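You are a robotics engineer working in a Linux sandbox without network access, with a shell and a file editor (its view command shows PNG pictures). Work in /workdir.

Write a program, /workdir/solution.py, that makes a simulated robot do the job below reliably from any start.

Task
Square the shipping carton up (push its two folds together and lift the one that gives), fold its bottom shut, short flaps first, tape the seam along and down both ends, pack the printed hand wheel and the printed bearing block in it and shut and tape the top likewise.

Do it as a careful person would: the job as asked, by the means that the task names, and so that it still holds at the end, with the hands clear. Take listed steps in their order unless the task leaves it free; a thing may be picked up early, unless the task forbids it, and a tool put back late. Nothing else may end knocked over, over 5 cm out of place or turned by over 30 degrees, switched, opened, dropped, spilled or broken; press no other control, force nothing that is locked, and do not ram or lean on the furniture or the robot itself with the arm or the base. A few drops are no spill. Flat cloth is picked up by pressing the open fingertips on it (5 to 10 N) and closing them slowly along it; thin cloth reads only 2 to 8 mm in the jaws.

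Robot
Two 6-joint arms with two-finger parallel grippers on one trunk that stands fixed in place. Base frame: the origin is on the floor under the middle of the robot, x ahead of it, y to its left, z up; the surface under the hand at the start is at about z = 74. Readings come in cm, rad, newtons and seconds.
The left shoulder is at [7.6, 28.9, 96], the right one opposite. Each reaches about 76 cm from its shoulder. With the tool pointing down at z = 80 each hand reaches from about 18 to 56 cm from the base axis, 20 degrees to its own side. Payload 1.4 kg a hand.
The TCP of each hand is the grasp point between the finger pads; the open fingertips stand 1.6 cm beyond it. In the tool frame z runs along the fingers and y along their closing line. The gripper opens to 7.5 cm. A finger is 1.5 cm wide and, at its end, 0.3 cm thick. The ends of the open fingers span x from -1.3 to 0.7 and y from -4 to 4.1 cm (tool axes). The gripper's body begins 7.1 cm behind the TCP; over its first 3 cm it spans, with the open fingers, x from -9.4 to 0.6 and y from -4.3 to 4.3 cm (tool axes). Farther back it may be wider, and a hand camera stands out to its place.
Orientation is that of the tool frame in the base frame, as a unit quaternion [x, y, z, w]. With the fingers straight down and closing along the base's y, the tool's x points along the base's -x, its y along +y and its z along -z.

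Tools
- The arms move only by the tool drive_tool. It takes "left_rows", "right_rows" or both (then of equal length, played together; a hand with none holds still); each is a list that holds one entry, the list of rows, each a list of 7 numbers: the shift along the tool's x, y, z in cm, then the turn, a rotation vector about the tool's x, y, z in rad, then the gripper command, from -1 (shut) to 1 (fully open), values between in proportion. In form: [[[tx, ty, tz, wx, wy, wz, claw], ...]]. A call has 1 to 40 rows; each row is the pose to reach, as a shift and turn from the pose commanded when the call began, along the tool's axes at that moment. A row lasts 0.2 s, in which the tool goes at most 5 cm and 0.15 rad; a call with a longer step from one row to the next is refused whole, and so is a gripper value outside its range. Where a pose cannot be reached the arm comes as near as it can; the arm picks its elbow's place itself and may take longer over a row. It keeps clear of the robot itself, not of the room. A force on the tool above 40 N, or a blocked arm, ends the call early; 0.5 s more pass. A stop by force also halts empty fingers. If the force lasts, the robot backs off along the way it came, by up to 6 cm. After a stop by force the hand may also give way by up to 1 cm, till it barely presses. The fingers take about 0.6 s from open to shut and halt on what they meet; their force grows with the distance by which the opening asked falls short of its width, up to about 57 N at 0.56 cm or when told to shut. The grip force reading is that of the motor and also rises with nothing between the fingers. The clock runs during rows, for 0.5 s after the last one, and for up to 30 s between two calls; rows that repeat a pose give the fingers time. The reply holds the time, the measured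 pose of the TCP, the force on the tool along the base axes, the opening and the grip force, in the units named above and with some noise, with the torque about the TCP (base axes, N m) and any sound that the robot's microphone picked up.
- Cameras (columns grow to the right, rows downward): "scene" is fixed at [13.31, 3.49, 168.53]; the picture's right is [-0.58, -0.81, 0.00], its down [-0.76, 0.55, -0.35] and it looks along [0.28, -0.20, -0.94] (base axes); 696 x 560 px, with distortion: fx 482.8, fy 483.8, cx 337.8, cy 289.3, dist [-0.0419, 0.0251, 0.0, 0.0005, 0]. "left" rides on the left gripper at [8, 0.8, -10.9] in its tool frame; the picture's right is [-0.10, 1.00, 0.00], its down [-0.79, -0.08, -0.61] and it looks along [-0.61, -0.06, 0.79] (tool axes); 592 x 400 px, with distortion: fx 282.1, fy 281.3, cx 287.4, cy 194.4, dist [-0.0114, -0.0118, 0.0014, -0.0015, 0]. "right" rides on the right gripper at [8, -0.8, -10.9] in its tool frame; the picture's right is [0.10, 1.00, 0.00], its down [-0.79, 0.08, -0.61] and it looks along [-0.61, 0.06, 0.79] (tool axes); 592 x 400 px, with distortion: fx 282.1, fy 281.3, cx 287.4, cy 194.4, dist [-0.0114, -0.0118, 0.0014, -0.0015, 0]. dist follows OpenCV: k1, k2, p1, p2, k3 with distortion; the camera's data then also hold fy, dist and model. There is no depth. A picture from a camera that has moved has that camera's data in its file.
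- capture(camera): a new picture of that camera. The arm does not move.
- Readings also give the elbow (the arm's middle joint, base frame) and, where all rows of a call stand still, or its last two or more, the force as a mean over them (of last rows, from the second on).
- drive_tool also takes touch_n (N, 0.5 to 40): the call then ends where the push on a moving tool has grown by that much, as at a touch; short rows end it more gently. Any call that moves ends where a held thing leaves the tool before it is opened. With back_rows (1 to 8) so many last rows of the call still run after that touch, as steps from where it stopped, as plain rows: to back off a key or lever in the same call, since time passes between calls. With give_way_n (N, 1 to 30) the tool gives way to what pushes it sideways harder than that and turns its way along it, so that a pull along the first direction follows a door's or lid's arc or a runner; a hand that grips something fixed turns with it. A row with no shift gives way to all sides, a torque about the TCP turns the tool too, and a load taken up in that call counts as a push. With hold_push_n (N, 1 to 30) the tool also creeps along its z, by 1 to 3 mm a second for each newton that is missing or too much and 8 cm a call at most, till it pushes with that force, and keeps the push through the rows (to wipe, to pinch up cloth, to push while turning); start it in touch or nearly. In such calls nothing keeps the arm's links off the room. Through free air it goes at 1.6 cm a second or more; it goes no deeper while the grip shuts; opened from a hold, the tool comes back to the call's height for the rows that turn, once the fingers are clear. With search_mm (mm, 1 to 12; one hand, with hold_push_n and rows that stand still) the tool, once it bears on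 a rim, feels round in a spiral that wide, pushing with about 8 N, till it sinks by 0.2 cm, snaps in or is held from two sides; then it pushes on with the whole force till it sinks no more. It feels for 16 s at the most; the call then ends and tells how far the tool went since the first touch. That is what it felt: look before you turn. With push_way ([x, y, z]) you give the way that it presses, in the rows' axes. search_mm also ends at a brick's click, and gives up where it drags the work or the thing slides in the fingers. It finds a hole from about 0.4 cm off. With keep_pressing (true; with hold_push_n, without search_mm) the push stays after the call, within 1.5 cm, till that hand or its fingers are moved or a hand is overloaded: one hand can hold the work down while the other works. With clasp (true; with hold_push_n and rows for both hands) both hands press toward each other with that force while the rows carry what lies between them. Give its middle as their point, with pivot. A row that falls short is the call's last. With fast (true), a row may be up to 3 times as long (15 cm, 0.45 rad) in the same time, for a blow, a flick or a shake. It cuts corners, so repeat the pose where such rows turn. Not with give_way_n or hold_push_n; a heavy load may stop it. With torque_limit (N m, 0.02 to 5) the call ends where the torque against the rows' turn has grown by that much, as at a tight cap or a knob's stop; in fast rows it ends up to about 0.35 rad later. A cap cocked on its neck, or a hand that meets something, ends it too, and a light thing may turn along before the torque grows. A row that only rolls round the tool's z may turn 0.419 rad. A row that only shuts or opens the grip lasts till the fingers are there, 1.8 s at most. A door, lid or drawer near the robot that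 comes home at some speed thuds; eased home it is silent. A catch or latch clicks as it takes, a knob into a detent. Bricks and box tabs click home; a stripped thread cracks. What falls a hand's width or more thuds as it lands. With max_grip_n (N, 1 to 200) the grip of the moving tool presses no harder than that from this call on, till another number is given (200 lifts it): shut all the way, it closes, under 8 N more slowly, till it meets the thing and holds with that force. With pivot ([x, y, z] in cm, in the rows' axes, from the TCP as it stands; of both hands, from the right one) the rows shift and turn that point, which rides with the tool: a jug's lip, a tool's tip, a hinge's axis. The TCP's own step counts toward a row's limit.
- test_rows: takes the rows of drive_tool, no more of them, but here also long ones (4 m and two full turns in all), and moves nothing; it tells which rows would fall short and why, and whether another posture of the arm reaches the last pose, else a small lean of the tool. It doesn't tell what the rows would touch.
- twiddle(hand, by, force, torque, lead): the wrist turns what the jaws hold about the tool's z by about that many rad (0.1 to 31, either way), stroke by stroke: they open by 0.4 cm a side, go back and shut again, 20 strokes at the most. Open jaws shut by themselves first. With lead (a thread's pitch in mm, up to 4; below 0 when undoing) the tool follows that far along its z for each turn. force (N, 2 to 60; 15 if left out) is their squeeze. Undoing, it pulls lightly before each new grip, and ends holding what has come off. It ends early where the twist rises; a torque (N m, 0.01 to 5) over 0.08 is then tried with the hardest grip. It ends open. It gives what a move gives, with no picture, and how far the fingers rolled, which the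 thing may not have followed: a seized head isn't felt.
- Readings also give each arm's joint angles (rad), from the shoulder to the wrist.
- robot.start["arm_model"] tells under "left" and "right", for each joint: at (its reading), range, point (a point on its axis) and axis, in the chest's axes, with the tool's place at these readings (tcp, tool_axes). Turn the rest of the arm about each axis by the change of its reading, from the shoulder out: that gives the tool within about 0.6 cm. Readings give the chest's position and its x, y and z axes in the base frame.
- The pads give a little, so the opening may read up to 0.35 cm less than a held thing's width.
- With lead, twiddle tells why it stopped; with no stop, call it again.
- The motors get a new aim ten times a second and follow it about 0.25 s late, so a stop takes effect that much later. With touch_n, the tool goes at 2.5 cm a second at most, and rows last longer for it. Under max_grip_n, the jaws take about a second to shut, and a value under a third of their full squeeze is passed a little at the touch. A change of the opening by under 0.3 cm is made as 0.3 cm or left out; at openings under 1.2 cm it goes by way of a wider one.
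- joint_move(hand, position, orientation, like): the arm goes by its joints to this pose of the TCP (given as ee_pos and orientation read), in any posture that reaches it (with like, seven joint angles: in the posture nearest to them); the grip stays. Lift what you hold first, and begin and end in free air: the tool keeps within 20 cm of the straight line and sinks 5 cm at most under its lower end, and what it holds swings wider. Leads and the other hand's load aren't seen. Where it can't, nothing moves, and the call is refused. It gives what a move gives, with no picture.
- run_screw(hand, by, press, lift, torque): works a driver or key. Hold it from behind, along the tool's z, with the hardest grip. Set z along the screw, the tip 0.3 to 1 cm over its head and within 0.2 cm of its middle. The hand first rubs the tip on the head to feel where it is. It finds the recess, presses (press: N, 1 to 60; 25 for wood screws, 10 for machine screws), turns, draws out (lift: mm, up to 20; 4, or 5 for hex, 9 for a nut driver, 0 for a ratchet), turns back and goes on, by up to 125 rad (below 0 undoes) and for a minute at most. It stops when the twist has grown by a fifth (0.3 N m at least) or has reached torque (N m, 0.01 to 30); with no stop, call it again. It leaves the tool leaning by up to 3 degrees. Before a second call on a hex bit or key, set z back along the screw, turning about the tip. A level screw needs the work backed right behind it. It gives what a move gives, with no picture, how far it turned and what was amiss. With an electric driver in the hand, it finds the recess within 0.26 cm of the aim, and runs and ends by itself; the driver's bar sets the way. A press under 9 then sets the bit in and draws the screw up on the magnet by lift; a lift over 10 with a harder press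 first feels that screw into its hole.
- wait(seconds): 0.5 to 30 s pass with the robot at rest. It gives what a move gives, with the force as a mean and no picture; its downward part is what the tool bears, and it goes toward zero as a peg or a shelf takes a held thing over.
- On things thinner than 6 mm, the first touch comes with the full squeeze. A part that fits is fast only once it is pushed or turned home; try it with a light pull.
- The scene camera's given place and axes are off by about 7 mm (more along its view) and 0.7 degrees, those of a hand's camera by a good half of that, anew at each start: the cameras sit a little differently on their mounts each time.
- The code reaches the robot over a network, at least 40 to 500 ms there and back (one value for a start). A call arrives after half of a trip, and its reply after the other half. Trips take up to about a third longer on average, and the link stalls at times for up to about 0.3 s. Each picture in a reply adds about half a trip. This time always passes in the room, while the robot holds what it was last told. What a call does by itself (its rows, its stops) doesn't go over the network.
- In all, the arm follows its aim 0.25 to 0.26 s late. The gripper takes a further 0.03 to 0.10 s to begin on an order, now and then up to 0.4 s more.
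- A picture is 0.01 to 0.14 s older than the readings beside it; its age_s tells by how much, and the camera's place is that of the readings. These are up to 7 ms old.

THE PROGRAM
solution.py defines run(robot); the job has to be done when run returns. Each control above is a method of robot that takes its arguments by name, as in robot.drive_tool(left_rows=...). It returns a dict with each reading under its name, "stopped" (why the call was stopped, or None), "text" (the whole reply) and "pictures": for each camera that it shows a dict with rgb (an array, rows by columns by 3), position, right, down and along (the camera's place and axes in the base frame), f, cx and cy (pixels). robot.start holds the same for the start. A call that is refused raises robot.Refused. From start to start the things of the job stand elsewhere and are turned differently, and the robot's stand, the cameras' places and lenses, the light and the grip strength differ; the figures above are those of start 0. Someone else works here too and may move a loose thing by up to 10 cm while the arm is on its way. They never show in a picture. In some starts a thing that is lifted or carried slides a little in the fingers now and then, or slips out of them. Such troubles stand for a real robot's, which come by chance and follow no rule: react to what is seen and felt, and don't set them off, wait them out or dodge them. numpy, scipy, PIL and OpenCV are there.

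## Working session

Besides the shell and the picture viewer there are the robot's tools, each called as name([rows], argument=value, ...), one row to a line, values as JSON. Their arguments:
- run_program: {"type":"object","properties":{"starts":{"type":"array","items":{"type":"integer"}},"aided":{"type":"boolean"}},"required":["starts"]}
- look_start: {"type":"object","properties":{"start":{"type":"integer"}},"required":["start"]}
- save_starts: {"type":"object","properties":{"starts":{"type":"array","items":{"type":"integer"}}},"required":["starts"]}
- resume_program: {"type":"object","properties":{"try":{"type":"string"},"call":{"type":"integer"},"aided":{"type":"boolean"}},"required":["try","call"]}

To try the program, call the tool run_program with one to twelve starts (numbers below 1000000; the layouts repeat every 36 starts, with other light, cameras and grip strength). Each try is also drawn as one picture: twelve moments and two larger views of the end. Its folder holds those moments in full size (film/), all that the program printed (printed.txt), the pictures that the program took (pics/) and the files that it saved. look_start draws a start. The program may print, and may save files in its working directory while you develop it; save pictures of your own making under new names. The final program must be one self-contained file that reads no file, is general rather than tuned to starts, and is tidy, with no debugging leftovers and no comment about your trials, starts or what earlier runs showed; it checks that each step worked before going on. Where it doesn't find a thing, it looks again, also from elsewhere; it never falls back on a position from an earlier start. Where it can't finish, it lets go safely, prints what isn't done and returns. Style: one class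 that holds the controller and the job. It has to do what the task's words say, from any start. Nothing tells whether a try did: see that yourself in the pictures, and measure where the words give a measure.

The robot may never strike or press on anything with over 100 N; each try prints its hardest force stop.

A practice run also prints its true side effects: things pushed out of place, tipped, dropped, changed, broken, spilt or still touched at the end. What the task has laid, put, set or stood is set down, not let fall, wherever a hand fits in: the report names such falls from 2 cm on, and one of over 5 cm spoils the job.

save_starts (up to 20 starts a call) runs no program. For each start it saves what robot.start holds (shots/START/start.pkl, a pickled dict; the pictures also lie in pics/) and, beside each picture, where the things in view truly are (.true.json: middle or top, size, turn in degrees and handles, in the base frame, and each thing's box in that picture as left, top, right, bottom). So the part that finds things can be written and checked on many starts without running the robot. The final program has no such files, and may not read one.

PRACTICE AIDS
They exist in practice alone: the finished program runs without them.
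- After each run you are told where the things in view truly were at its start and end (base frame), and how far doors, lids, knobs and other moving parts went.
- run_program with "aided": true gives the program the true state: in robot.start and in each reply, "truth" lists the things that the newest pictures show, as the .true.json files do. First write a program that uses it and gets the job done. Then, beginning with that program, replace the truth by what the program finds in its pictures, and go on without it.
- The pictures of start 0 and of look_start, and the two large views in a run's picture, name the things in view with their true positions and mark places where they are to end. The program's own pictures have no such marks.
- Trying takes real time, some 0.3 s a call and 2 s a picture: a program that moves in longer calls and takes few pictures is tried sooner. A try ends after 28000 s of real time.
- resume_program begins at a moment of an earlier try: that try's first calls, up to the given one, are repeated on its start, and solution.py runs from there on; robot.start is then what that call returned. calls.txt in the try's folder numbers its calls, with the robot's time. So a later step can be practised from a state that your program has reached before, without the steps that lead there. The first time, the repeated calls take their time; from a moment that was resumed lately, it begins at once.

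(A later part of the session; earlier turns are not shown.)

```bash
cd /workdir; ls; wc -l src/*.py; diff -r src /tmp/src_122; cat dev/build.py
```

```text
__pycache__
dev
log.txt
pics
runs
shots
solution.py
src
start0
   286 src/1_geo.py
   295 src/1z_vision.py
   271 src/2_ctrl.py
   242 src/3_see.py
   643 src/4_steps.py
   367 src/5_tape.py
  2104 total
diff -r src/1z_vision.py /tmp/src_122/1z_vision.py
182c182
<     """Tells whether the upper seam differs from the flaps beside it all along: redder, or whitened by a sheen."""
---
>     """Tells whether the upper seam is redder than the flaps beside it, or shinier, all along."""
186c186
<     return np.mean(np.abs(redder) + 0.4 * np.maximum(brighter, 0) > 0.045) > 0.8
---
>     return np.mean(redder + 0.4 * np.maximum(brighter, 0) > 0.05) > 0.8
#!/usr/bin/env python3
# build.py [stop=name_part] [steps=n] [run=NN start=S call=N] [chunk=n] [exp=xN] [final=1]
import sys,glob,pickle,base64; sys.path.insert(0,'/workdir/dev')
def build(args):
    cfg={k:(int(v) if v.isdigit() else v) for k,v in (a.split('=') for a in args)}
    if 'run' in cfg:
        run=glob.glob(f"/workdir/runs/{cfg['run']:03d}_start{cfg.get('start','*')}")[0]
        cfg['state']=base64.b64encode(open(f"{run}/state{cfg['call']:03d}.pkl",'rb').read()).decode()
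        print("resume",run.split('/')[-1],"call",cfg['call'])
    src="".join(open(f).read() for f in sorted(glob.glob('/workdir/src/[1-5]*.py'))).rstrip()+"\n"
    if 'final' not in cfg: src+=f"CFG={cfg!r}\n"+open('/workdir/dev/devx.py').read()
    if 'exp' in cfg: src+="\n"+open(f"/workdir/dev/{cfg['exp']}.py").read()
    compile(src,'solution.py','exec'); return src
if __name__=="__main__": src=build(sys.argv[1:]); open('/workdir/solution.py','w').write(src)
```

```bash
cd /workdir; python3 dev/tidy.py; python3 dev/build.py final=1; wc -l solution.py; sed -n 165,190p src/1z_vision.py
```

```text
2103 solution.py
    return view._replace(open=cv2.erode(left, np.ones((3, 3)), iterations=margin))


def in_sight(view, carton):
    return sample(view.open, project(view, panels(carton))).mean()


def misfit(view, carton):
    """The share of the carton's outline that isn't cardboard, plus the share of a rim round it that is."""
    colour, quads = card_colour(view), project(view, panels(carton))
    rim = 2 * view.lens[0] / depth(view, carton.centre) * V(*product((-1, 1), (-1, 1)))
    grown = (quads[:, :, None] + rim).reshape(12, -1, 2)
    tan, whole = np.maximum(colour, 0), cover(view.open, quads) + 1
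    return cover(np.maximum(-colour, 0), quads) / whole + (cover(tan, grown) - cover(tan, quads)) / whole


def tape_shows(view, carton):
    """Tells whether the upper seam differs from the flaps beside it all along: redder, or whitened by a sheen."""
    points = carton.centre + WALL * Z + V(*product(np.arange(-9, 10, 1.5), (-5, -1, 0, 1, 5), [0])) @ carton.axes.T
    pixels, stripe = project(view, points.reshape(-1, 5, 3)), V(-3, 2, 2, 2, -3) / 6
    redder, brighter = (sample(np.float32(tint), pixels) @ stripe for tint in (view.red, view.bright))
    return np.mean(np.abs(redder) + 0.4 * np.maximum(brighter, 0) > 0.045) > 0.8


def sighting(view, carton):
    """The flat carton, moved and turned in space until it fits a view whose own pose is in doubt."""
```

run_program(starts=[328,334,335,336,337,338,339,340,341,342,343,344], aided=false)

```text
start 328: the program ran to its end; ended at 1198 s after 452 calls; force stops 0; side effects: none; picture: runs/123_start328/film.png
truly, at the start (base frame, cm): shipping carton middle [44.4, -4.4, 74.2], turned -90.0 degrees; printed hand wheel middle [36.5, 17.6, 75.5], turned 164.0 degrees; shipping carton inside top [40.2, -4.4, 81.8], turned -90.0 degrees; printed bearing block middle [44.9, 16.7, 75.7], turned -101.0 degrees; shipping carton back bottom flap middle [35.9, -19.4, 75.1], turned to 0.0 degrees (shut 90.0, open 0.0); shipping carton back wall middle [44.5, -19.4, 75.1], turned to 178.0 degrees (shut 90.0, open 0.0); shipping carton front bottom flap middle [35.8, -4.4, 74.2], turned to 0.0 degrees (shut 90.0, open 0.0); shipping carton left bottom flap middle [36.1, -1.4, 74.8], turned to 0.0 degrees (shut 90.0, open 0.0); shipping carton back top flap middle [53.1, -19.3, 75.1], turned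 to 0.0 degrees (shut 90.0, open 0.0); shipping carton left wall middle [44.4, -1.4, 74.8], turned to 2.0 degrees (shut 90.0, open 0.0); shipping carton front top flap middle [53.0, -4.4, 74.2], turned to 0.0 degrees (shut 90.0, open 0.0); shipping carton left top flap middle [52.6, -1.3, 74.8], turned to 0.0 degrees (shut 90.0, open 0.0); red tape gun middle [43.6, -39.4, 76.9], turned 14.0 degrees; carton leaflet middle [76.5, -12.0, 87.3], turned -91.0 degrees
truly, at the end (base frame, cm): shipping carton middle [46.4, 5.4, 79.0], turned -13.0 degrees; printed hand wheel middle [40.9, -4.2, 76.2], turned -43.0 degrees; red tape gun middle [43.2, -39.2, 76.9], turned 15.0 degrees; stepper driver middle [41.5, -59.0, 75.1], turned 82.0 degrees; stepper driver middle [48.9, -59.0, 75.1], turned -5.0 degrees; stepper driver middle [37.7, -64.5, 75.1], turned -90.0 degrees; stepper driver middle [45.2, -64.5, 75.1], turned -98.0 degrees; stepper driver middle [52.7, -64.5, 75.1], turned 100.0 degrees; shipping carton back wall middle [43.3, -9.6, 79.0], turned to 91.2 degrees (shut 90.0, open 0.0); shipping carton back top flap middle [44.1, -5.9, 83.8], turned to 90.4 degrees (shut 90.0, open 0.0); shipping carton back bottom flap middle [44.1, -5.9, 74.2], turned to 90.0 degrees (shut 90.0, open 0.0); shipping carton right top flap middle [51.5, -3.7, 83.3], turned to 91.7 degrees (shut 90.0, open 0.0); shipping carton left top flap middle [38.1, -0.5, 83.2], turned to 92.8 degrees (shut 90.0, open 0.0); shipping carton right wall middle [55.2, -4.5, 79.0], turned to 88.8 degrees (shut 90.0, open 0.0); shipping carton left wall middle [34.4, 0.3, 79.0], turned to 88.8 degrees (shut 90.0, open 0.0); shipping carton front top flap middle [45.5, 1.7, 83.8], turned to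 90.4 degrees (shut 90.0, open 0.0)
truly, parts that move: shipping carton back bottom flap turns from 90 (shut) to 0 (open) degrees: 0 at the start, -5.6 to 90.6 on the way, 90 at the end; shipping carton back wall turns from 90 (shut) to 0 (open) degrees: 178 at the start, 45 to 178 on the way, 91.2 at the end; shipping carton front bottom flap turns from 90 (shut) to 0 (open) degrees: 0 at the start, -0.8 to 90.6 on the way, 90.1 at the end; shipping carton left bottom flap turns from 90 (shut) to 0 (open) degrees: 0 at the start, 0 to 158.4 on the way, 89.9 at the end; shipping carton back top flap turns from 90 (shut) to 0 (open) degrees: 0 at the start, -0.9 to 90.4 on the way, 90.4 at the end; shipping carton left wall turns from 90 (shut) to 0 (open) degrees: 2 at the start, 2 to 135 on the way, 88.8 at the end; shipping carton front top flap turns from 90 (shut) to 0 (open) degrees: 0 at the start, 0 to 90.5 on the way, 90.4 at the end; shipping carton left top flap turns from 90 (shut) to 0 (open) degrees: 0 at the start, -5.9 to 154.2 on the way, 92.8 at the end
Done: the carton is packed and taped.

start 334: the program ran to its end; ended at 1284 s after 437 calls; force stops 0; side effects: none; picture: runs/123_start334/film.png
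truly, at the start (base frame, cm): shipping carton middle [53.2, -15.5, 74.2], turned -90.0 degrees; printed hand wheel middle [59.0, 1.0, 75.5], turned -139.0 degrees; shipping carton inside top [49.0, -15.5, 81.8], turned -90.0 degrees; printed bearing block middle [43.4, 11.3, 75.7], turned 150.0 degrees; shipping carton front bottom flap middle [44.6, -15.5, 74.2], turned to 0.0 degrees (shut 90.0, open 0.0); shipping carton left bottom flap middle [45.0, -12.5, 74.8], turned to 0.0 degrees (shut 90.0, open 0.0); shipping carton back bottom flap middle [44.6, -30.5, 75.1], turned to 0.0 degrees (shut 90.0, open 0.0); shipping carton left wall middle [53.2, -12.5, 74.8], turned to 2.0 degrees (shut 90.0, open 0.0); shipping carton back wall middle [53.2, -30.5, 75.1], turned to 178.0 degrees (shut 90.0, open 0.0); shipping carton left top flap middle [61.4, -12.5, 74.8], turned to 0.0 degrees (shut 90.0, open 0.0); shipping carton front top flap middle [61.8, -15.5, 74.2], turned to 0.0 degrees (shut 90.0, open 0.0); shipping carton back top flap middle [61.8, -30.5, 75.1], turned to 0.0 degrees (shut 90.0, open 0.0)
truly, at the end (base frame, cm): shipping carton middle [49.5, 7.9, 79.0], turned -18.0 degrees; printed hand wheel middle [42.2, -0.2, 76.2], turned 10.0 degrees; red tape gun middle [57.1, -54.1, 76.9], turned 10.0 degrees; stepper driver middle [51.5, -69.0, 75.1], turned 82.0 degrees; stepper driver middle [58.9, -69.0, 75.1], turned -5.0 degrees; stepper driver middle [47.7, -74.5, 75.1], turned -90.0 degrees; stepper driver middle [55.2, -74.5, 75.1], turned -98.0 degrees; stepper driver middle [62.7, -74.5, 75.1], turned 100.0 degrees; fan mount middle [44.2, -91.0, 74.7], turned -90.0 degrees; control unit middle [58.2, -91.0, 78.6], turned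 -90.0 degrees
truly, parts that move: shipping carton front bottom flap turns from 90 (shut) to 0 (open) degrees: 0 at the start, -0.5 to 90.6 on the way, 90 at the end; shipping carton left bottom flap turns from 90 (shut) to 0 (open) degrees: 0 at the start, 0 to 159.2 on the way, 89.7 at the end; shipping carton back bottom flap turns from 90 (shut) to 0 (open) degrees: 0 at the start, -5.4 to 90.6 on the way, 90.1 at the end; shipping carton left wall turns from 90 (shut) to 0 (open) degrees: 2 at the start, 2 to 135 on the way, 88.8 at the end; shipping carton back wall turns from 90 (shut) to 0 (open) degrees: 178 at the start, 45 to 178 on the way, 91.2 at the end; shipping carton left top flap turns from 90 (shut) to 0 (open) degrees: 0 at the start, -6.2 to 150.4 on the way, 92.7 at the end; shipping carton front top flap turns from 90 (shut) to 0 (open) degrees: 0 at the start, -0.1 to 90.5 on the way, 90.5 at the end; shipping carton back top flap turns from 90 (shut) to 0 (open) degrees: 0 at the start, -0.9 to 90.4 on the way, 90.3 at the end
Done: the carton is packed and taped.

start 335: the program ran to its end; ended at 1204 s after 465 calls; force stops 0; side effects: none; picture: runs/123_start335/film.png
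truly, at the start (base frame, cm): shipping carton middle [48.9, -16.6, 74.2], turned -58.0 degrees; printed hand wheel middle [44.5, 3.3, 75.5], turned -166.0 degrees; shipping carton inside top [45.4, -18.8, 81.8], turned -58.0 degrees; printed bearing block middle [67.0, 3.2, 75.7], turned -149.0 degrees; shipping carton front bottom flap middle [41.6, -21.2, 74.2], turned to 0.0 degrees (shut 90.0, open 0.0); shipping carton back bottom flap middle [49.6, -33.8, 75.1], turned to 0.0 degrees (shut 90.0, open 0.0); shipping carton left bottom flap middle [40.3, -18.4, 74.8], turned to 0.0 degrees (shut 90.0, open 0.0); shipping carton back wall middle [56.9, -29.2, 75.1], turned to 178.0 degrees (shut 90.0, open 0.0); shipping carton left wall middle [47.3, -14.0, 74.8], turned to 2.0 degrees (shut 90.0, open 0.0); shipping carton left top flap middle [54.3, -9.6, 74.8], turned to 0.0 degrees (shut 90.0, open 0.0); shipping carton front top flap middle [56.2, -12.0, 74.2], turned to 0.0 degrees (shut 90.0, open 0.0); shipping carton back top flap middle [64.2, -24.6, 75.1], turned to 0.0 degrees (shut 90.0, open 0.0); red tape gun middle [58.9, -56.9, 76.9], turned 31.0 degrees
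truly, at the end (base frame, cm): shipping carton middle [51.4, 5.2, 79.0], turned -20.0 degrees; printed hand wheel middle [45.8, -3.1, 76.2], turned -38.0 degrees; shipping carton inside top [48.8, -2.0, 74.8], turned -20.0 degrees; printed bearing block middle [45.4, 3.3, 76.4], turned -20.0 degrees; red tape gun middle [59.1, -57.2, 76.9], turned 29.0 degrees; stepper driver middle [51.5, -74.0, 75.1], turned 82.0 degrees; stepper driver middle [58.9, -74.0, 75.1], turned -5.0 degrees; stepper driver middle [47.7, -79.5, 75.1], turned -90.0 degrees; stepper driver middle [62.7, -79.5, 75.1], turned 100.0 degrees; control unit middle [58.2, -96.0, 78.6], turned -90.0 degrees; fan mount middle [44.2, -96.0, 74.7], turned -90.0 degrees
truly, parts that move: shipping carton front bottom flap turns from 90 (shut) to 0 (open) degrees: 0 at the start, -0.2 to 90.6 on the way, 90 at the end; shipping carton back bottom flap turns from 90 (shut) to 0 (open) degrees: 0 at the start, -6.2 to 90.7 on the way, 90.1 at the end; shipping carton left bottom flap turns from 90 (shut) to 0 (open) degrees: 0 at the start, -0.6 to 158.7 on the way, 89.7 at the end; shipping carton back wall turns from 90 (shut) to 0 (open) degrees: 178 at the start, 45 to 178 on the way, 91.1 at the end; shipping carton left wall turns from 90 (shut) to 0 (open) degrees: 2 at the start, 2 to 135 on the way, 88.9 at the end; shipping carton left top flap turns from 90 (shut) to 0 (open) degrees: 0 at the start, -5.9 to 133.2 on the way, 90 at the end; shipping carton front top flap turns from 90 (shut) to 0 (open) degrees: 0 at the start, 0 to 90.4 on the way, 90.3 at the end; shipping carton back top flap turns from 90 (shut) to 0 (open) degrees: 0 at the start, -0.5 to 90.3 on the way, 90.2 at the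 end
Done: the carton is packed and taped.

start 336: the program ran to its end; ended at 1509 s after 568 calls; force stops 0; side effects: none; picture: runs/123_start336/film.png
truly, at the start (base frame, cm): shipping carton middle [49.9, -3.8, 74.2], turned -90.0 degrees; printed hand wheel middle [44.3, 23.8, 75.5], turned -159.0 degrees; shipping carton inside top [45.7, -3.9, 81.8], turned -90.0 degrees; printed bearing block middle [57.7, 13.1, 75.7], turned 100.0 degrees; shipping carton back bottom flap middle [41.3, -18.9, 75.1], turned to 0.0 degrees (shut 90.0, open 0.0); shipping carton front bottom flap middle [41.2, -3.9, 74.2], turned to 0.0 degrees (shut 90.0, open 0.0); shipping carton left bottom flap middle [41.6, -0.9, 74.8], turned to 0.0 degrees (shut 90.0, open 0.0); shipping carton back wall middle [50.0, -18.8, 75.1], turned to 178.0 degrees (shut 90.0, open 0.0); shipping carton left wall middle [49.8, -0.8, 74.8], turned to 2.0 degrees (shut 90.0, open 0.0); shipping carton back top flap middle [58.6, -18.8, 75.1], turned to 0.0 degrees (shut 90.0, open 0.0); shipping carton front top flap middle [58.5, -3.8, 74.2], turned to 0.0 degrees (shut 90.0, open 0.0); shipping carton left top flap middle [58.1, -0.8, 74.8], turned to 0.0 degrees (shut 90.0, open 0.0); red tape gun middle [52.6, -42.8, 76.9], turned 6.0 degrees
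truly, at the end (base frame, cm): shipping carton middle [48.2, 6.5, 79.0], turned -14.0 degrees; printed hand wheel middle [41.4, -3.0, 76.2], turned -1.0 degrees; shipping carton inside top [46.3, -0.9, 74.8], turned -14.0 degrees; red tape gun middle [52.0, -42.4, 76.9], turned 6.0 degrees; stepper driver middle [46.5, -54.0, 75.1], turned 82.0 degrees; stepper driver middle [53.9, -54.0, 75.1], turned -5.0 degrees; stepper driver middle [42.7, -59.5, 75.1], turned -90.0 degrees; stepper driver middle [50.2, -59.5, 75.1], turned -98.0 degrees; stepper driver middle [57.7, -59.5, 75.1], turned 100.0 degrees; control unit middle [53.2, -76.0, 78.6], turned -90.0 degrees; fan mount middle [39.2, -76.0, 74.7], turned -90.0 degrees; shipping carton back wall middle [44.6, -8.4, 79.0], turned to 90.8 degrees (shut 90.0, open 0.0); shipping carton back top flap middle [45.5, -4.7, 83.8], turned to 90.5 degrees (shut 90.0, open 0.0); shipping carton back bottom flap middle [45.5, -4.7, 74.2], turned to 90.0 degrees (shut 90.0, open 0.0); shipping carton right top flap middle [53.0, -2.7, 83.0], turned to 96.0 degrees (shut 90.0, open 0.0); shipping carton right wall middle [56.7, -3.6, 79.0], turned to 89.2 degrees (shut 90.0, open 0.0)
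truly, parts that move: shipping carton back bottom flap turns from 90 (shut) to 0 (open) degrees: 0 at the start, -6 to 90.6 on the way, 90 at the end; shipping carton front bottom flap turns from 90 (shut) to 0 (open) degrees: 0 at the start, -0.6 to 90.6 on the way, 90 at the end; shipping carton left bottom flap turns from 90 (shut) to 0 (open) degrees: 0 at the start, 0 to 158.2 on the way, 89.7 at the end; shipping carton back wall turns from 90 (shut) to 0 (open) degrees: 178 at the start, 45 to 178 on the way, 90.8 at the end; shipping carton left wall turns from 90 (shut) to 0 (open) degrees: 2 at the start, 2 to 135 on the way, 89.2 at the end; shipping carton back top flap turns from 90 (shut) to 0 (open) degrees: 0 at the start, -0.9 to 90.6 on the way, 90.5 at the end; shipping carton front top flap turns from 90 (shut) to 0 (open) degrees: 0 at the start, -0.3 to 90.6 on the way, 90.6 at the end; shipping carton left top flap turns from 90 (shut) to 0 (open) degrees: 0 at the start, -6.8 to 139.8 on the way, 95.3 at the end
Done: the carton is packed and taped.

start 337: the program ran to its end; ended at 1243 s after 495 calls; force stops 0; side effects: post carton on the floor; post wheel on the floor; post block on the floor; picture: runs/123_start337/film.png
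truly, at the start (base frame, cm): shipping carton middle [34.1, -9.4, 74.2], turned -55.0 degrees; printed hand wheel middle [26.6, 12.6, 75.5], turned 97.0 degrees; shipping carton inside top [30.7, -11.8, 81.8], turned -55.0 degrees; printed bearing block middle [54.5, 8.3, 75.7], turned -49.0 degrees; shipping carton left bottom flap middle [25.7, -11.7, 74.8], turned to 0.0 degrees (shut 90.0, open 0.0); shipping carton front bottom flap middle [27.1, -14.4, 74.2], turned to 0.0 degrees (shut 90.0, open 0.0); shipping carton left wall middle [32.4, -6.9, 74.8], turned to 2.0 degrees (shut 90.0, open 0.0); shipping carton back bottom flap middle [35.7, -26.6, 75.1], turned to 0.0 degrees (shut 90.0, open 0.0); shipping carton left top flap middle [39.1, -2.2, 74.8], turned to 0.0 degrees (shut 90.0, open 0.0); shipping carton back wall middle [42.8, -21.7, 75.1], turned to 178.0 degrees (shut 90.0, open 0.0); shipping carton front top flap middle [41.2, -4.4, 74.2], turned to 0.0 degrees (shut 90.0, open 0.0); shipping carton back top flap middle [49.8, -16.7, 75.1], turned to 0.0 degrees (shut 90.0, open 0.0); red tape gun middle [40.8, -47.2, 76.9], turned 18.0 degrees
truly, at the end (base frame, cm): stepper driver middle [36.5, -64.0, 75.1], turned 82.0 degrees; stepper driver middle [32.7, -69.5, 75.1], turned -90.0 degrees; stepper driver middle [43.9, -64.0, 75.1], turned -5.0 degrees; stepper driver middle [40.2, -69.5, 75.1], turned -98.0 degrees; stepper driver middle [47.7, -69.5, 75.1], turned 100.0 degrees; red tape gun middle [52.6, -34.2, 76.9], turned 118.0 degrees; fan mount middle [29.2, -86.0, 74.7], turned -90.0 degrees; control unit middle [43.2, -86.0, 78.6], turned -90.0 degrees
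truly, parts that move: shipping carton left bottom flap turns from 90 (shut) to 0 (open) degrees: 0 at the start, -0.1 to 157.6 on the way, 90 at the end; shipping carton front bottom flap turns from 90 (shut) to 0 (open) degrees: 0 at the start, -0.9 to 90.7 on the way, 90.1 at the end; shipping carton left wall turns from 90 (shut) to 0 (open) degrees: 2 at the start, 2 to 135 on the way, 89.2 at the end; shipping carton back bottom flap turns from 90 (shut) to 0 (open) degrees: 0 at the start, -6.7 to 90.6 on the way, 90.1 at the end; shipping carton left top flap turns from 90 (shut) to 0 (open) degrees: 0 at the start, -7.4 to 155.6 on the way, 94.5 at the end; shipping carton back wall turns from 90 (shut) to 0 (open) degrees: 178 at the start, 45 to 178 on the way, 90.8 at the end; shipping carton front top flap turns from 90 (shut) to 0 (open) degrees: 0 at the start, -0.8 to 90.6 on the way, 68.3 at the end; shipping carton back top flap turns from 90 (shut) to 0 (open) degrees: 0 at the start, -0.6 to 90.5 on the way, 53.2 at the end
Not done: could not lay the gun ready nor do what comes after it. Last trouble: a pose is out of reach

start 338: the program ran to its end; ended at 1097 s after 440 calls; force stops 0; side effects: none; picture: runs/123_start338/film.png
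truly, at the start (base frame, cm): shipping carton middle [39.6, -3.8, 74.2], turned -117.0 degrees; printed hand wheel middle [28.9, 17.6, 75.5], turned -6.0 degrees; shipping carton inside top [35.9, -1.9, 81.8], turned -117.0 degrees; printed bearing block middle [56.5, 16.6, 75.7], turned 153.0 degrees; shipping carton back wall middle [32.9, -17.2, 75.1], turned to 178.0 degrees (shut 90.0, open 0.0); shipping carton back bottom flap middle [25.2, -13.3, 75.1], turned to 0.0 degrees (shut 90.0, open 0.0); shipping carton back top flap middle [40.6, -21.1, 75.1], turned to 0.0 degrees (shut 90.0, open 0.0); shipping carton front bottom flap middle [31.9, 0.1, 74.2], turned to 0.0 degrees (shut 90.0, open 0.0); shipping carton left wall middle [41.0, -1.1, 74.8], turned to 2.0 degrees (shut 90.0, open 0.0); shipping carton left bottom flap middle [33.6, 2.6, 74.8], turned to 0.0 degrees (shut 90.0, open 0.0); shipping carton front top flap middle [47.4, -7.7, 74.2], turned to 0.0 degrees (shut 90.0, open 0.0); shipping carton left top flap middle [48.4, -4.8, 74.8], turned to 0.0 degrees (shut 90.0, open 0.0); red tape gun middle [40.4, -45.2, 76.9], turned -4.0 degrees; carton leaflet middle [68.4, -21.8, 87.3], turned -91.0 degrees
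truly, at the end (base frame, cm): shipping carton middle [42.4, 2.3, 79.0], turned -17.0 degrees; printed hand wheel middle [36.0, -6.8, 76.2], turned 155.0 degrees; red tape gun middle [40.1, -44.9, 76.9], turned -4.0 degrees; stepper driver middle [36.5, -59.0, 75.1], turned 82.0 degrees; stepper driver middle [43.9, -59.0, 75.1], turned -5.0 degrees; stepper driver middle [32.7, -64.5, 75.1], turned -90.0 degrees; stepper driver middle [40.2, -64.5, 75.1], turned -98.0 degrees; stepper driver middle [47.7, -64.5, 75.1], turned 100.0 degrees; shipping carton back wall middle [38.1, -12.5, 79.0], turned to 91.3 degrees (shut 90.0, open 0.0); control unit middle [43.2, -81.0, 78.6], turned -90.0 degrees; shipping carton back top flap middle [39.3, -8.8, 83.8], turned to 90.4 degrees (shut 90.0, open 0.0); shipping carton back bottom flap middle [39.3, -8.8, 74.2], turned to 90.0 degrees (shut 90.0, open 0.0); shipping carton right top flap middle [46.8, -7.2, 83.2], turned to 92.9 degrees (shut 90.0, open 0.0); carton leaflet middle [68.4, -21.8, 87.3], turned -91.0 degrees; shipping carton right wall middle [50.5, -8.3, 79.0], turned to 88.7 degrees (shut 90.0, open 0.0); shipping carton left top flap middle [33.7, -2.9, 83.1], turned to 95.4 degrees (shut 90.0, open 0.0)
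truly, parts that move: shipping carton back wall turns from 90 (shut) to 0 (open) degrees: 178 at the start, 45 to 178 on the way, 91.3 at the end; shipping carton back bottom flap turns from 90 (shut) to 0 (open) degrees: 0 at the start, -5.1 to 90.5 on the way, 90 at the end; shipping carton back top flap turns from 90 (shut) to 0 (open) degrees: 0 at the start, -0.9 to 90.5 on the way, 90.4 at the end; shipping carton front bottom flap turns from 90 (shut) to 0 (open) degrees: 0 at the start, -0.4 to 90.6 on the way, 90.1 at the end; shipping carton left wall turns from 90 (shut) to 0 (open) degrees: 2 at the start, 2 to 135 on the way, 88.7 at the end; shipping carton left bottom flap turns from 90 (shut) to 0 (open) degrees: 0 at the start, -0.3 to 158.5 on the way, 89.8 at the end; shipping carton front top flap turns from 90 (shut) to 0 (open) degrees: 0 at the start, -0.4 to 90.6 on the way, 90.6 at the end; shipping carton left top flap turns from 90 (shut) to 0 (open) degrees: 0 at the start, -6.3 to 155.6 on the way, 95.4 at the end
Done: the carton is packed and taped.

start 339: the program ran to its end; ended at 1399 s after 471 calls; force stops 0; side effects: none; picture: runs/123_start339/film.png
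truly, at the start (base frame, cm): shipping carton middle [45.5, -8.2, 74.2], turned -82.0 degrees; printed hand wheel middle [35.9, 13.7, 75.5], turned -26.0 degrees; shipping carton inside top [41.3, -8.8, 81.8], turned -82.0 degrees; printed bearing block middle [56.4, 16.3, 75.7], turned -122.0 degrees; shipping carton front bottom flap middle [36.9, -9.4, 74.2], turned to 0.0 degrees (shut 90.0, open 0.0); shipping carton left bottom flap middle [36.9, -6.4, 74.8], turned to 0.0 degrees (shut 90.0, open 0.0); shipping carton back bottom flap middle [39.0, -24.2, 75.1], turned to 0.0 degrees (shut 90.0, open 0.0); shipping carton right bottom flap middle [39.9, -27.2, 74.4], turned to -0.0 degrees (shut 90.0, open 0.0); shipping carton left wall middle [45.0, -5.2, 74.8], turned to 2.0 degrees (shut 90.0, open 0.0); shipping carton back wall middle [47.6, -23.0, 75.1], turned to 178.0 degrees (shut 90.0, open 0.0); shipping carton right wall middle [48.0, -26.0, 74.4], turned to 2.0 degrees (shut 90.0, open 0.0); shipping carton left top flap middle [53.2, -4.0, 74.8], turned to 0.0 degrees (shut 90.0, open 0.0); shipping carton front top flap middle [54.0, -7.0, 74.2], turned to 0.0 degrees (shut 90.0, open 0.0); shipping carton back top flap middle [56.1, -21.8, 75.1], turned to 0.0 degrees (shut 90.0, open 0.0); shipping carton right top flap middle [56.2, -24.8, 74.4], turned to -0.0 degrees (shut 90.0, open 0.0)
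truly, at the end (base frame, cm): shipping carton middle [42.1, 2.1, 79.0], turned -17.0 degrees; printed hand wheel middle [36.1, -7.0, 76.2], turned 134.0 degrees; stepper driver middle [37.7, -64.5, 75.1], turned -90.0 degrees; stepper driver middle [41.5, -59.0, 75.1], turned 82.0 degrees; stepper driver middle [45.2, -64.5, 75.1], turned -98.0 degrees; stepper driver middle [48.9, -59.0, 75.1], turned -5.0 degrees; red tape gun middle [48.7, -47.6, 76.9], turned -10.0 degrees; fan mount middle [34.2, -81.0, 74.7], turned -90.0 degrees; control unit middle [48.2, -81.0, 78.6], turned -90.0 degrees; blue fuse middle [39.4, -97.0, 75.4], turned -90.0 degrees; yellow fuse middle [45.2, -97.0, 75.4], turned -90.0 degrees; fuse rack middle [45.2, -97.0, 74.5], turned -90.0 degrees; control board leaflet middle [73.6, -81.0, 87.3], turned -90.0 degrees
truly, parts that move: shipping carton front bottom flap turns from 90 (shut) to 0 (open) degrees: 0 at the start, -1 to 90.6 on the way, 90 at the end; shipping carton left bottom flap turns from 90 (shut) to 0 (open) degrees: 0 at the start, 0 to 158.7 on the way, 89.7 at the end; shipping carton back bottom flap turns from 90 (shut) to 0 (open) degrees: 0 at the start, -6.1 to 90.4 on the way, 90 at the end; shipping carton right bottom flap turns from 90 (shut) to 0 (open) degrees: -0 at the start, -0.9 to 155.4 on the way, 89.7 at the end; shipping carton left wall turns from 90 (shut) to 0 (open) degrees: 2 at the start, 2 to 135 on the way, 88.3 at the end; shipping carton back wall turns from 90 (shut) to 0 (open) degrees: 178 at the start, 45 to 178 on the way, 91.7 at the end; shipping carton right wall turns from 90 (shut) to 0 (open) degrees: 2 at the start, 2 to 135 on the way, 88.3 at the end; shipping carton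 left top flap turns from 90 (shut) to 0 (open) degrees: 0 at the start, -7.8 to 156 on the way, 94.8 at the end
Done: the carton is packed and taped.

start 340: the program ran to its end; ended at 1614 s after 622 calls; force stops 0; side effects: none; picture: runs/123_start340/film.png
truly, at the start (base frame, cm): shipping carton middle [35.1, -19.6, 74.2], turned -70.0 degrees; printed hand wheel middle [58.1, 4.3, 75.5], turned -122.0 degrees; shipping carton inside top [31.1, -21.0, 81.8], turned -70.0 degrees; printed bearing block middle [32.5, 1.6, 75.7], turned -133.0 degrees; shipping carton left bottom flap middle [26.3, -19.5, 74.8], turned to 0.0 degrees (shut 90.0, open 0.0); shipping carton front bottom flap middle [26.9, -22.5, 74.2], turned to 0.0 degrees (shut 90.0, open 0.0); shipping carton left wall middle [34.1, -16.8, 74.8], turned to 2.0 degrees (shut 90.0, open 0.0); shipping carton back bottom flap middle [32.0, -36.6, 75.1], turned to 0.0 degrees (shut 90.0, open 0.0); shipping carton back wall middle [40.1, -33.7, 75.1], turned to 178.0 degrees (shut 90.0, open 0.0); shipping carton left top flap middle [41.8, -14.0, 74.8], turned to 0.0 degrees (shut 90.0, open 0.0); shipping carton front top flap middle [43.2, -16.7, 74.2], turned to 0.0 degrees (shut 90.0, open 0.0); shipping carton back top flap middle [48.2, -30.8, 75.1], turned to 0.0 degrees (shut 90.0, open 0.0); red tape gun middle [44.3, -53.9, 76.9], turned 10.0 degrees
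truly, at the end (base frame, cm): shipping carton middle [46.9, 5.8, 79.0], turned -14.0 degrees; printed hand wheel middle [43.2, -4.7, 75.9], turned -81.0 degrees; shipping carton inside top [45.0, -1.6, 74.8], turned -14.0 degrees; red tape gun middle [43.9, -53.9, 76.9], turned 12.0 degrees; stepper driver middle [41.5, -74.0, 75.1], turned 82.0 degrees; stepper driver middle [48.9, -74.0, 75.1], turned -5.0 degrees; stepper driver middle [45.2, -79.5, 75.1], turned -98.0 degrees; stepper driver middle [52.7, -79.5, 75.1], turned 100.0 degrees; carton leaflet middle [74.9, -38.9, 87.3], turned -97.0 degrees; fan mount middle [34.2, -96.0, 74.7], turned -90.0 degrees; control unit middle [48.2, -96.0, 78.6], turned -90.0 degrees
truly, parts that move: shipping carton left bottom flap turns from 90 (shut) to 0 (open) degrees: 0 at the start, -4.8 to 157.7 on the way, 89.7 at the end; shipping carton front bottom flap turns from 90 (shut) to 0 (open) degrees: 0 at the start, -2.5 to 90.5 on the way, 90 at the end; shipping carton left wall turns from 90 (shut) to 0 (open) degrees: 2 at the start, 2 to 135 on the way, 92.2 at the end; shipping carton back bottom flap turns from 90 (shut) to 0 (open) degrees: 0 at the start, -5.9 to 90.6 on the way, 90 at the end; shipping carton back wall turns from 90 (shut) to 0 (open) degrees: 178 at the start, 45 to 178 on the way, 87.8 at the end; shipping carton left top flap turns from 90 (shut) to 0 (open) degrees: 0 at the start, -6.6 to 156.2 on the way, 94.9 at the end; shipping carton front top flap turns from 90 (shut) to 0 (open) degrees: 0 at the start, -15.6 to 90.6 on the way, 90.5 at the end; shipping carton back top flap turns from 90 (shut) to 0 (open) degrees: 0 at the start, -14.9 to 90.5 on the way, 90.4 at the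 end
Done: the carton is packed and taped.

start 341: the program ran to its end; ended at 1289 s after 452 calls; force stops 0; side effects: none; picture: runs/123_start341/film.png
truly, at the start (base frame, cm): shipping carton middle [44.7, -24.8, 74.2], turned -83.0 degrees; printed hand wheel middle [38.3, 1.7, 75.5], turned 49.0 degrees; shipping carton inside top [40.6, -25.4, 81.8], turned -83.0 degrees; printed bearing block middle [54.2, 0.3, 75.7], turned 75.0 degrees; shipping carton front bottom flap middle [36.2, -25.9, 74.2], turned to 0.0 degrees (shut 90.0, open 0.0); shipping carton left bottom flap middle [36.2, -22.9, 74.8], turned to 0.0 degrees (shut 90.0, open 0.0); shipping carton back bottom flap middle [38.1, -40.8, 75.1], turned to 0.0 degrees (shut 90.0, open 0.0); shipping carton left wall middle [44.4, -21.9, 74.8], turned to 2.0 degrees (shut 90.0, open 0.0); shipping carton back wall middle [46.6, -39.7, 75.1], turned to 178.0 degrees (shut 90.0, open 0.0); shipping carton left top flap middle [52.5, -20.8, 74.8], turned to 0.0 degrees (shut 90.0, open 0.0); shipping carton front top flap middle [53.3, -23.8, 74.2], turned to 0.0 degrees (shut 90.0, open 0.0); shipping carton back top flap middle [55.2, -38.6, 75.1], turned to 0.0 degrees (shut 90.0, open 0.0); red tape gun middle [49.0, -60.4, 76.9], turned 13.0 degrees
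truly, at the end (base frame, cm): shipping carton middle [41.1, -16.4, 79.0], turned 158.0 degrees; printed hand wheel middle [45.3, -6.8, 75.9], turned -19.0 degrees; shipping carton inside top [44.0, -9.3, 74.8], turned 158.0 degrees; printed bearing block middle [46.8, -14.1, 76.4], turned -26.0 degrees; red tape gun middle [49.0, -60.6, 76.9], turned 15.0 degrees; stepper driver middle [41.5, -74.0, 75.1], turned 82.0 degrees; stepper driver middle [48.9, -74.0, 75.1], turned -5.0 degrees; stepper driver middle [45.2, -79.5, 75.1], turned -98.0 degrees; stepper driver middle [52.7, -79.5, 75.1], turned 100.0 degrees; control unit middle [48.2, -96.0, 78.6], turned -90.0 degrees; control board leaflet middle [73.6, -96.0, 87.3], turned -90.0 degrees
truly, parts that move: shipping carton front bottom flap turns from 90 (shut) to 0 (open) degrees: 0 at the start, -0.8 to 90.6 on the way, 90 at the end; shipping carton left bottom flap turns from 90 (shut) to 0 (open) degrees: 0 at the start, 0 to 156.9 on the way, 89.7 at the end; shipping carton back bottom flap turns from 90 (shut) to 0 (open) degrees: 0 at the start, -4.4 to 90.7 on the way, 90 at the end; shipping carton left wall turns from 90 (shut) to 0 (open) degrees: 2 at the start, 2 to 135 on the way, 89.9 at the end; shipping carton back wall turns from 90 (shut) to 0 (open) degrees: 178 at the start, 45 to 178 on the way, 90.1 at the end; shipping carton left top flap turns from 90 (shut) to 0 (open) degrees: 0 at the start, -8.2 to 135.5 on the way, 95.5 at the end; shipping carton front top flap turns from 90 (shut) to 0 (open) degrees: 0 at the start, -0.5 to 90.7 on the way, 90.6 at the end; shipping carton back top flap turns from 90 (shut) to 0 (open) degrees: 0 at the start, -0.5 to 90.7 on the way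, 90.7 at the end
Done: the carton is packed and taped.

start 342: the program ran to its end; ended at 1170 s after 445 calls; force stops 0; side effects: none; picture: runs/123_start342/film.png
truly, at the start (base frame, cm): shipping carton middle [44.7, -12.5, 74.2], turned -89.0 degrees; printed hand wheel middle [35.5, 9.3, 75.5], turned 100.0 degrees; shipping carton inside top [40.5, -12.6, 81.8], turned -89.0 degrees; printed bearing block middle [47.3, 11.1, 75.7], turned 165.0 degrees; shipping carton front bottom flap middle [36.1, -12.7, 74.2], turned to 0.0 degrees (shut 90.0, open 0.0); shipping carton back bottom flap middle [36.5, -27.7, 75.1], turned to 0.0 degrees (shut 90.0, open 0.0); shipping carton left bottom flap middle [36.4, -9.7, 74.8], turned to 0.0 degrees (shut 90.0, open 0.0); shipping carton back wall middle [45.1, -27.5, 75.1], turned to 178.0 degrees (shut 90.0, open 0.0); shipping carton left wall middle [44.6, -9.5, 74.8], turned to 2.0 degrees (shut 90.0, open 0.0); shipping carton front top flap middle [53.3, -12.3, 74.2], turned to 0.0 degrees (shut 90.0, open 0.0); shipping carton left top flap middle [52.9, -9.3, 74.8], turned to 0.0 degrees (shut 90.0, open 0.0); shipping carton back top flap middle [53.7, -27.2, 75.1], turned to 0.0 degrees (shut 90.0, open 0.0); red tape gun middle [50.8, -51.5, 76.9], turned 3.0 degrees; carton leaflet middle [78.0, -20.3, 87.3], turned -104.0 degrees
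truly, at the end (base frame, cm): shipping carton middle [46.3, 6.2, 79.0], turned -12.0 degrees; printed hand wheel middle [41.6, -3.7, 76.2], turned -128.0 degrees; red tape gun middle [50.7, -51.5, 76.9], turned 3.0 degrees; stepper driver middle [41.5, -64.0, 75.1], turned 82.0 degrees; stepper driver middle [48.9, -64.0, 75.1], turned -5.0 degrees; stepper driver middle [45.2, -69.5, 75.1], turned -98.0 degrees; stepper driver middle [37.7, -69.5, 75.1], turned -90.0 degrees; stepper driver middle [52.7, -69.5, 75.1], turned 100.0 degrees; control unit middle [48.2, -86.0, 78.6], turned -90.0 degrees; fan mount middle [34.2, -86.0, 74.7], turned -90.0 degrees; control board leaflet middle [73.6, -86.0, 87.3], turned -90.0 degrees; shipping carton back wall middle [43.2, -8.9, 79.0], turned to 90.9 degrees (shut 90.0, open 0.0)
truly, parts that move: shipping carton front bottom flap turns from 90 (shut) to 0 (open) degrees: 0 at the start, -0.1 to 90.6 on the way, 90 at the end; shipping carton back bottom flap turns from 90 (shut) to 0 (open) degrees: 0 at the start, -5.5 to 90.6 on the way, 90 at the end; shipping carton left bottom flap turns from 90 (shut) to 0 (open) degrees: 0 at the start, 0 to 158.5 on the way, 89.9 at the end; shipping carton back wall turns from 90 (shut) to 0 (open) degrees: 178 at the start, 45 to 178 on the way, 90.9 at the end; shipping carton left wall turns from 90 (shut) to 0 (open) degrees: 2 at the start, 2 to 135 on the way, 89.1 at the end; shipping carton front top flap turns from 90 (shut) to 0 (open) degrees: 0 at the start, 0 to 90.7 on the way, 90.7 at the end; shipping carton left top flap turns from 90 (shut) to 0 (open) degrees: 0 at the start, -6.5 to 155.4 on the way, 97.4 at the end; shipping carton back top flap turns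 from 90 (shut) to 0 (open) degrees: 0 at the start, -0.6 to 90.7 on the way, 90.6 at the end
Done: the carton is packed and taped.

start 343: the program ran to its end; ended at 1142 s after 452 calls; force stops 0; side effects: none; picture: runs/123_start343/film.png
truly, at the start (base frame, cm): shipping carton middle [51.1, -16.5, 74.2], turned -91.0 degrees; printed hand wheel middle [45.6, 7.1, 75.5], turned 140.0 degrees; shipping carton inside top [46.9, -16.4, 81.8], turned -91.0 degrees; printed bearing block middle [32.5, -1.9, 75.7], turned 8.0 degrees; shipping carton back bottom flap middle [42.2, -31.3, 75.1], turned to 0.0 degrees (shut 90.0, open 0.0); shipping carton front bottom flap middle [42.5, -16.3, 74.2], turned to 0.0 degrees (shut 90.0, open 0.0); shipping carton left bottom flap middle [42.9, -13.3, 74.8], turned to 0.0 degrees (shut 90.0, open 0.0); shipping carton back wall middle [50.8, -31.4, 75.1], turned to 178.0 degrees (shut 90.0, open 0.0); shipping carton left wall middle [51.2, -13.4, 74.8], turned to 2.0 degrees (shut 90.0, open 0.0); red tape gun middle [43.8, -50.8, 76.9], turned 5.0 degrees; shipping carton back top flap middle [59.5, -31.6, 75.1], turned to 0.0 degrees (shut 90.0, open 0.0); shipping carton front top flap middle [59.7, -16.6, 74.2], turned to 0.0 degrees (shut 90.0, open 0.0); shipping carton left top flap middle [59.4, -13.6, 74.8], turned to 0.0 degrees (shut 90.0, open 0.0); carton leaflet middle [74.1, -18.4, 87.3], turned -85.0 degrees
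truly, at the end (base frame, cm): shipping carton middle [47.4, 4.5, 79.0], turned -17.0 degrees; printed hand wheel middle [41.8, -5.1, 76.2], turned -99.0 degrees; red tape gun middle [44.4, -51.4, 76.9], turned 5.0 degrees; stepper driver middle [41.5, -69.0, 75.1], turned 82.0 degrees; stepper driver middle [48.9, -69.0, 75.1], turned -5.0 degrees; stepper driver middle [37.7, -74.5, 75.1], turned -90.0 degrees; stepper driver middle [45.2, -74.5, 75.1], turned -98.0 degrees; stepper driver middle [52.7, -74.5, 75.1], turned 100.0 degrees; fan mount middle [34.2, -91.0, 74.7], turned -90.0 degrees; control unit middle [48.2, -91.0, 78.6], turned -90.0 degrees; shipping carton back wall middle [43.2, -10.3, 79.0], turned to 91.1 degrees (shut 90.0, open 0.0)
truly, parts that move: shipping carton back bottom flap turns from 90 (shut) to 0 (open) degrees: 0 at the start, -6 to 90.7 on the way, 90 at the end; shipping carton front bottom flap turns from 90 (shut) to 0 (open) degrees: 0 at the start, -0.6 to 90.6 on the way, 90 at the end; shipping carton left bottom flap turns from 90 (shut) to 0 (open) degrees: 0 at the start, -0.1 to 158.3 on the way, 89.9 at the end; shipping carton back wall turns from 90 (shut) to 0 (open) degrees: 178 at the start, 45 to 178 on the way, 91.1 at the end; shipping carton left wall turns from 90 (shut) to 0 (open) degrees: 2 at the start, 2 to 135 on the way, 88.9 at the end; shipping carton back top flap turns from 90 (shut) to 0 (open) degrees: 0 at the start, -0.5 to 90.5 on the way, 90.4 at the end; shipping carton front top flap turns from 90 (shut) to 0 (open) degrees: 0 at the start, -1 to 90.6 on the way, 90.6 at the end; shipping carton left top flap turns from 90 (shut) to 0 (open) degrees: 0 at the start, -8.5 to 155.7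 on the way, 95.3 at the end
Done: the carton is packed and taped.

start 344: the program ran to its end; ended at 1183 s after 466 calls; force stops 0; side effects: none; picture: runs/123_start344/film.png
truly, at the start (base frame, cm): shipping carton middle [42.9, -26.7, 74.2], turned -1.0 degrees; printed hand wheel middle [48.8, -9.9, 75.5], turned 41.0 degrees; shipping carton inside top [42.8, -30.9, 81.8], turned -1.0 degrees; printed bearing block middle [35.8, 3.7, 75.7], turned 122.0 degrees; shipping carton left bottom flap middle [39.7, -34.9, 74.8], turned to 0.0 degrees (shut 90.0, open 0.0); shipping carton left wall middle [39.8, -26.6, 74.8], turned to 2.0 degrees (shut 90.0, open 0.0); shipping carton front bottom flap middle [42.7, -35.3, 74.2], turned to 0.0 degrees (shut 90.0, open 0.0); shipping carton left top flap middle [40.0, -18.4, 74.8], turned to 0.0 degrees (shut 90.0, open 0.0); shipping carton front top flap middle [43.0, -18.1, 74.2], turned to 0.0 degrees (shut 90.0, open 0.0); red tape gun middle [47.7, -49.5, 76.9], turned 14.0 degrees; shipping carton back bottom flap middle [57.7, -35.6, 75.1], turned to 0.0 degrees (shut 90.0, open 0.0); shipping carton back wall middle [57.8, -26.9, 75.1], turned to 178.0 degrees (shut 90.0, open 0.0); shipping carton back top flap middle [58.0, -18.3, 75.1], turned to 0.0 degrees (shut 90.0, open 0.0); shipping carton right top flap middle [61.0, -18.7, 74.4], turned to -0.0 degrees (shut 90.0, open 0.0)
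truly, at the end (base frame, cm): shipping carton middle [46.1, 3.8, 79.0], turned -16.0 degrees; printed bearing block middle [44.3, 0.4, 76.3], turned 162.0 degrees; red tape gun middle [48.1, -49.9, 76.9], turned 14.0 degrees; stepper driver middle [41.5, -74.0, 75.1], turned 82.0 degrees; stepper driver middle [48.9, -74.0, 75.1], turned -5.0 degrees; shipping carton back wall middle [42.0, -11.0, 79.0], turned to 91.1 degrees (shut 90.0, open 0.0); control unit middle [48.2, -96.0, 78.6], turned -90.0 degrees; fan mount middle [34.2, -96.0, 74.7], turned -90.0 degrees
truly, parts that move: shipping carton left bottom flap turns from 90 (shut) to 0 (open) degrees: 0 at the start, -0.9 to 158.9 on the way, 89.8 at the end; shipping carton left wall turns from 90 (shut) to 0 (open) degrees: 2 at the start, 2 to 135 on the way, 88.9 at the end; shipping carton front bottom flap turns from 90 (shut) to 0 (open) degrees: 0 at the start, 0 to 90.5 on the way, 90.1 at the end; shipping carton left top flap turns from 90 (shut) to 0 (open) degrees: 0 at the start, -5 to 155.2 on the way, 94.3 at the end; shipping carton front top flap turns from 90 (shut) to 0 (open) degrees: 0 at the start, -0.1 to 90.5 on the way, 90.5 at the end; shipping carton back bottom flap turns from 90 (shut) to 0 (open) degrees: 0 at the start, -5 to 90.6 on the way, 90.1 at the end; shipping carton back wall turns from 90 (shut) to 0 (open) degrees: 178 at the start, 45 to 178 on the way, 91.1 at the end; shipping carton back top flap turns from 90 (shut) to 0 (open) degrees: 0 at the start, -0.5 to 90.5 on the way, 90.5 at the end
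Done: the carton is packed and taped.
```

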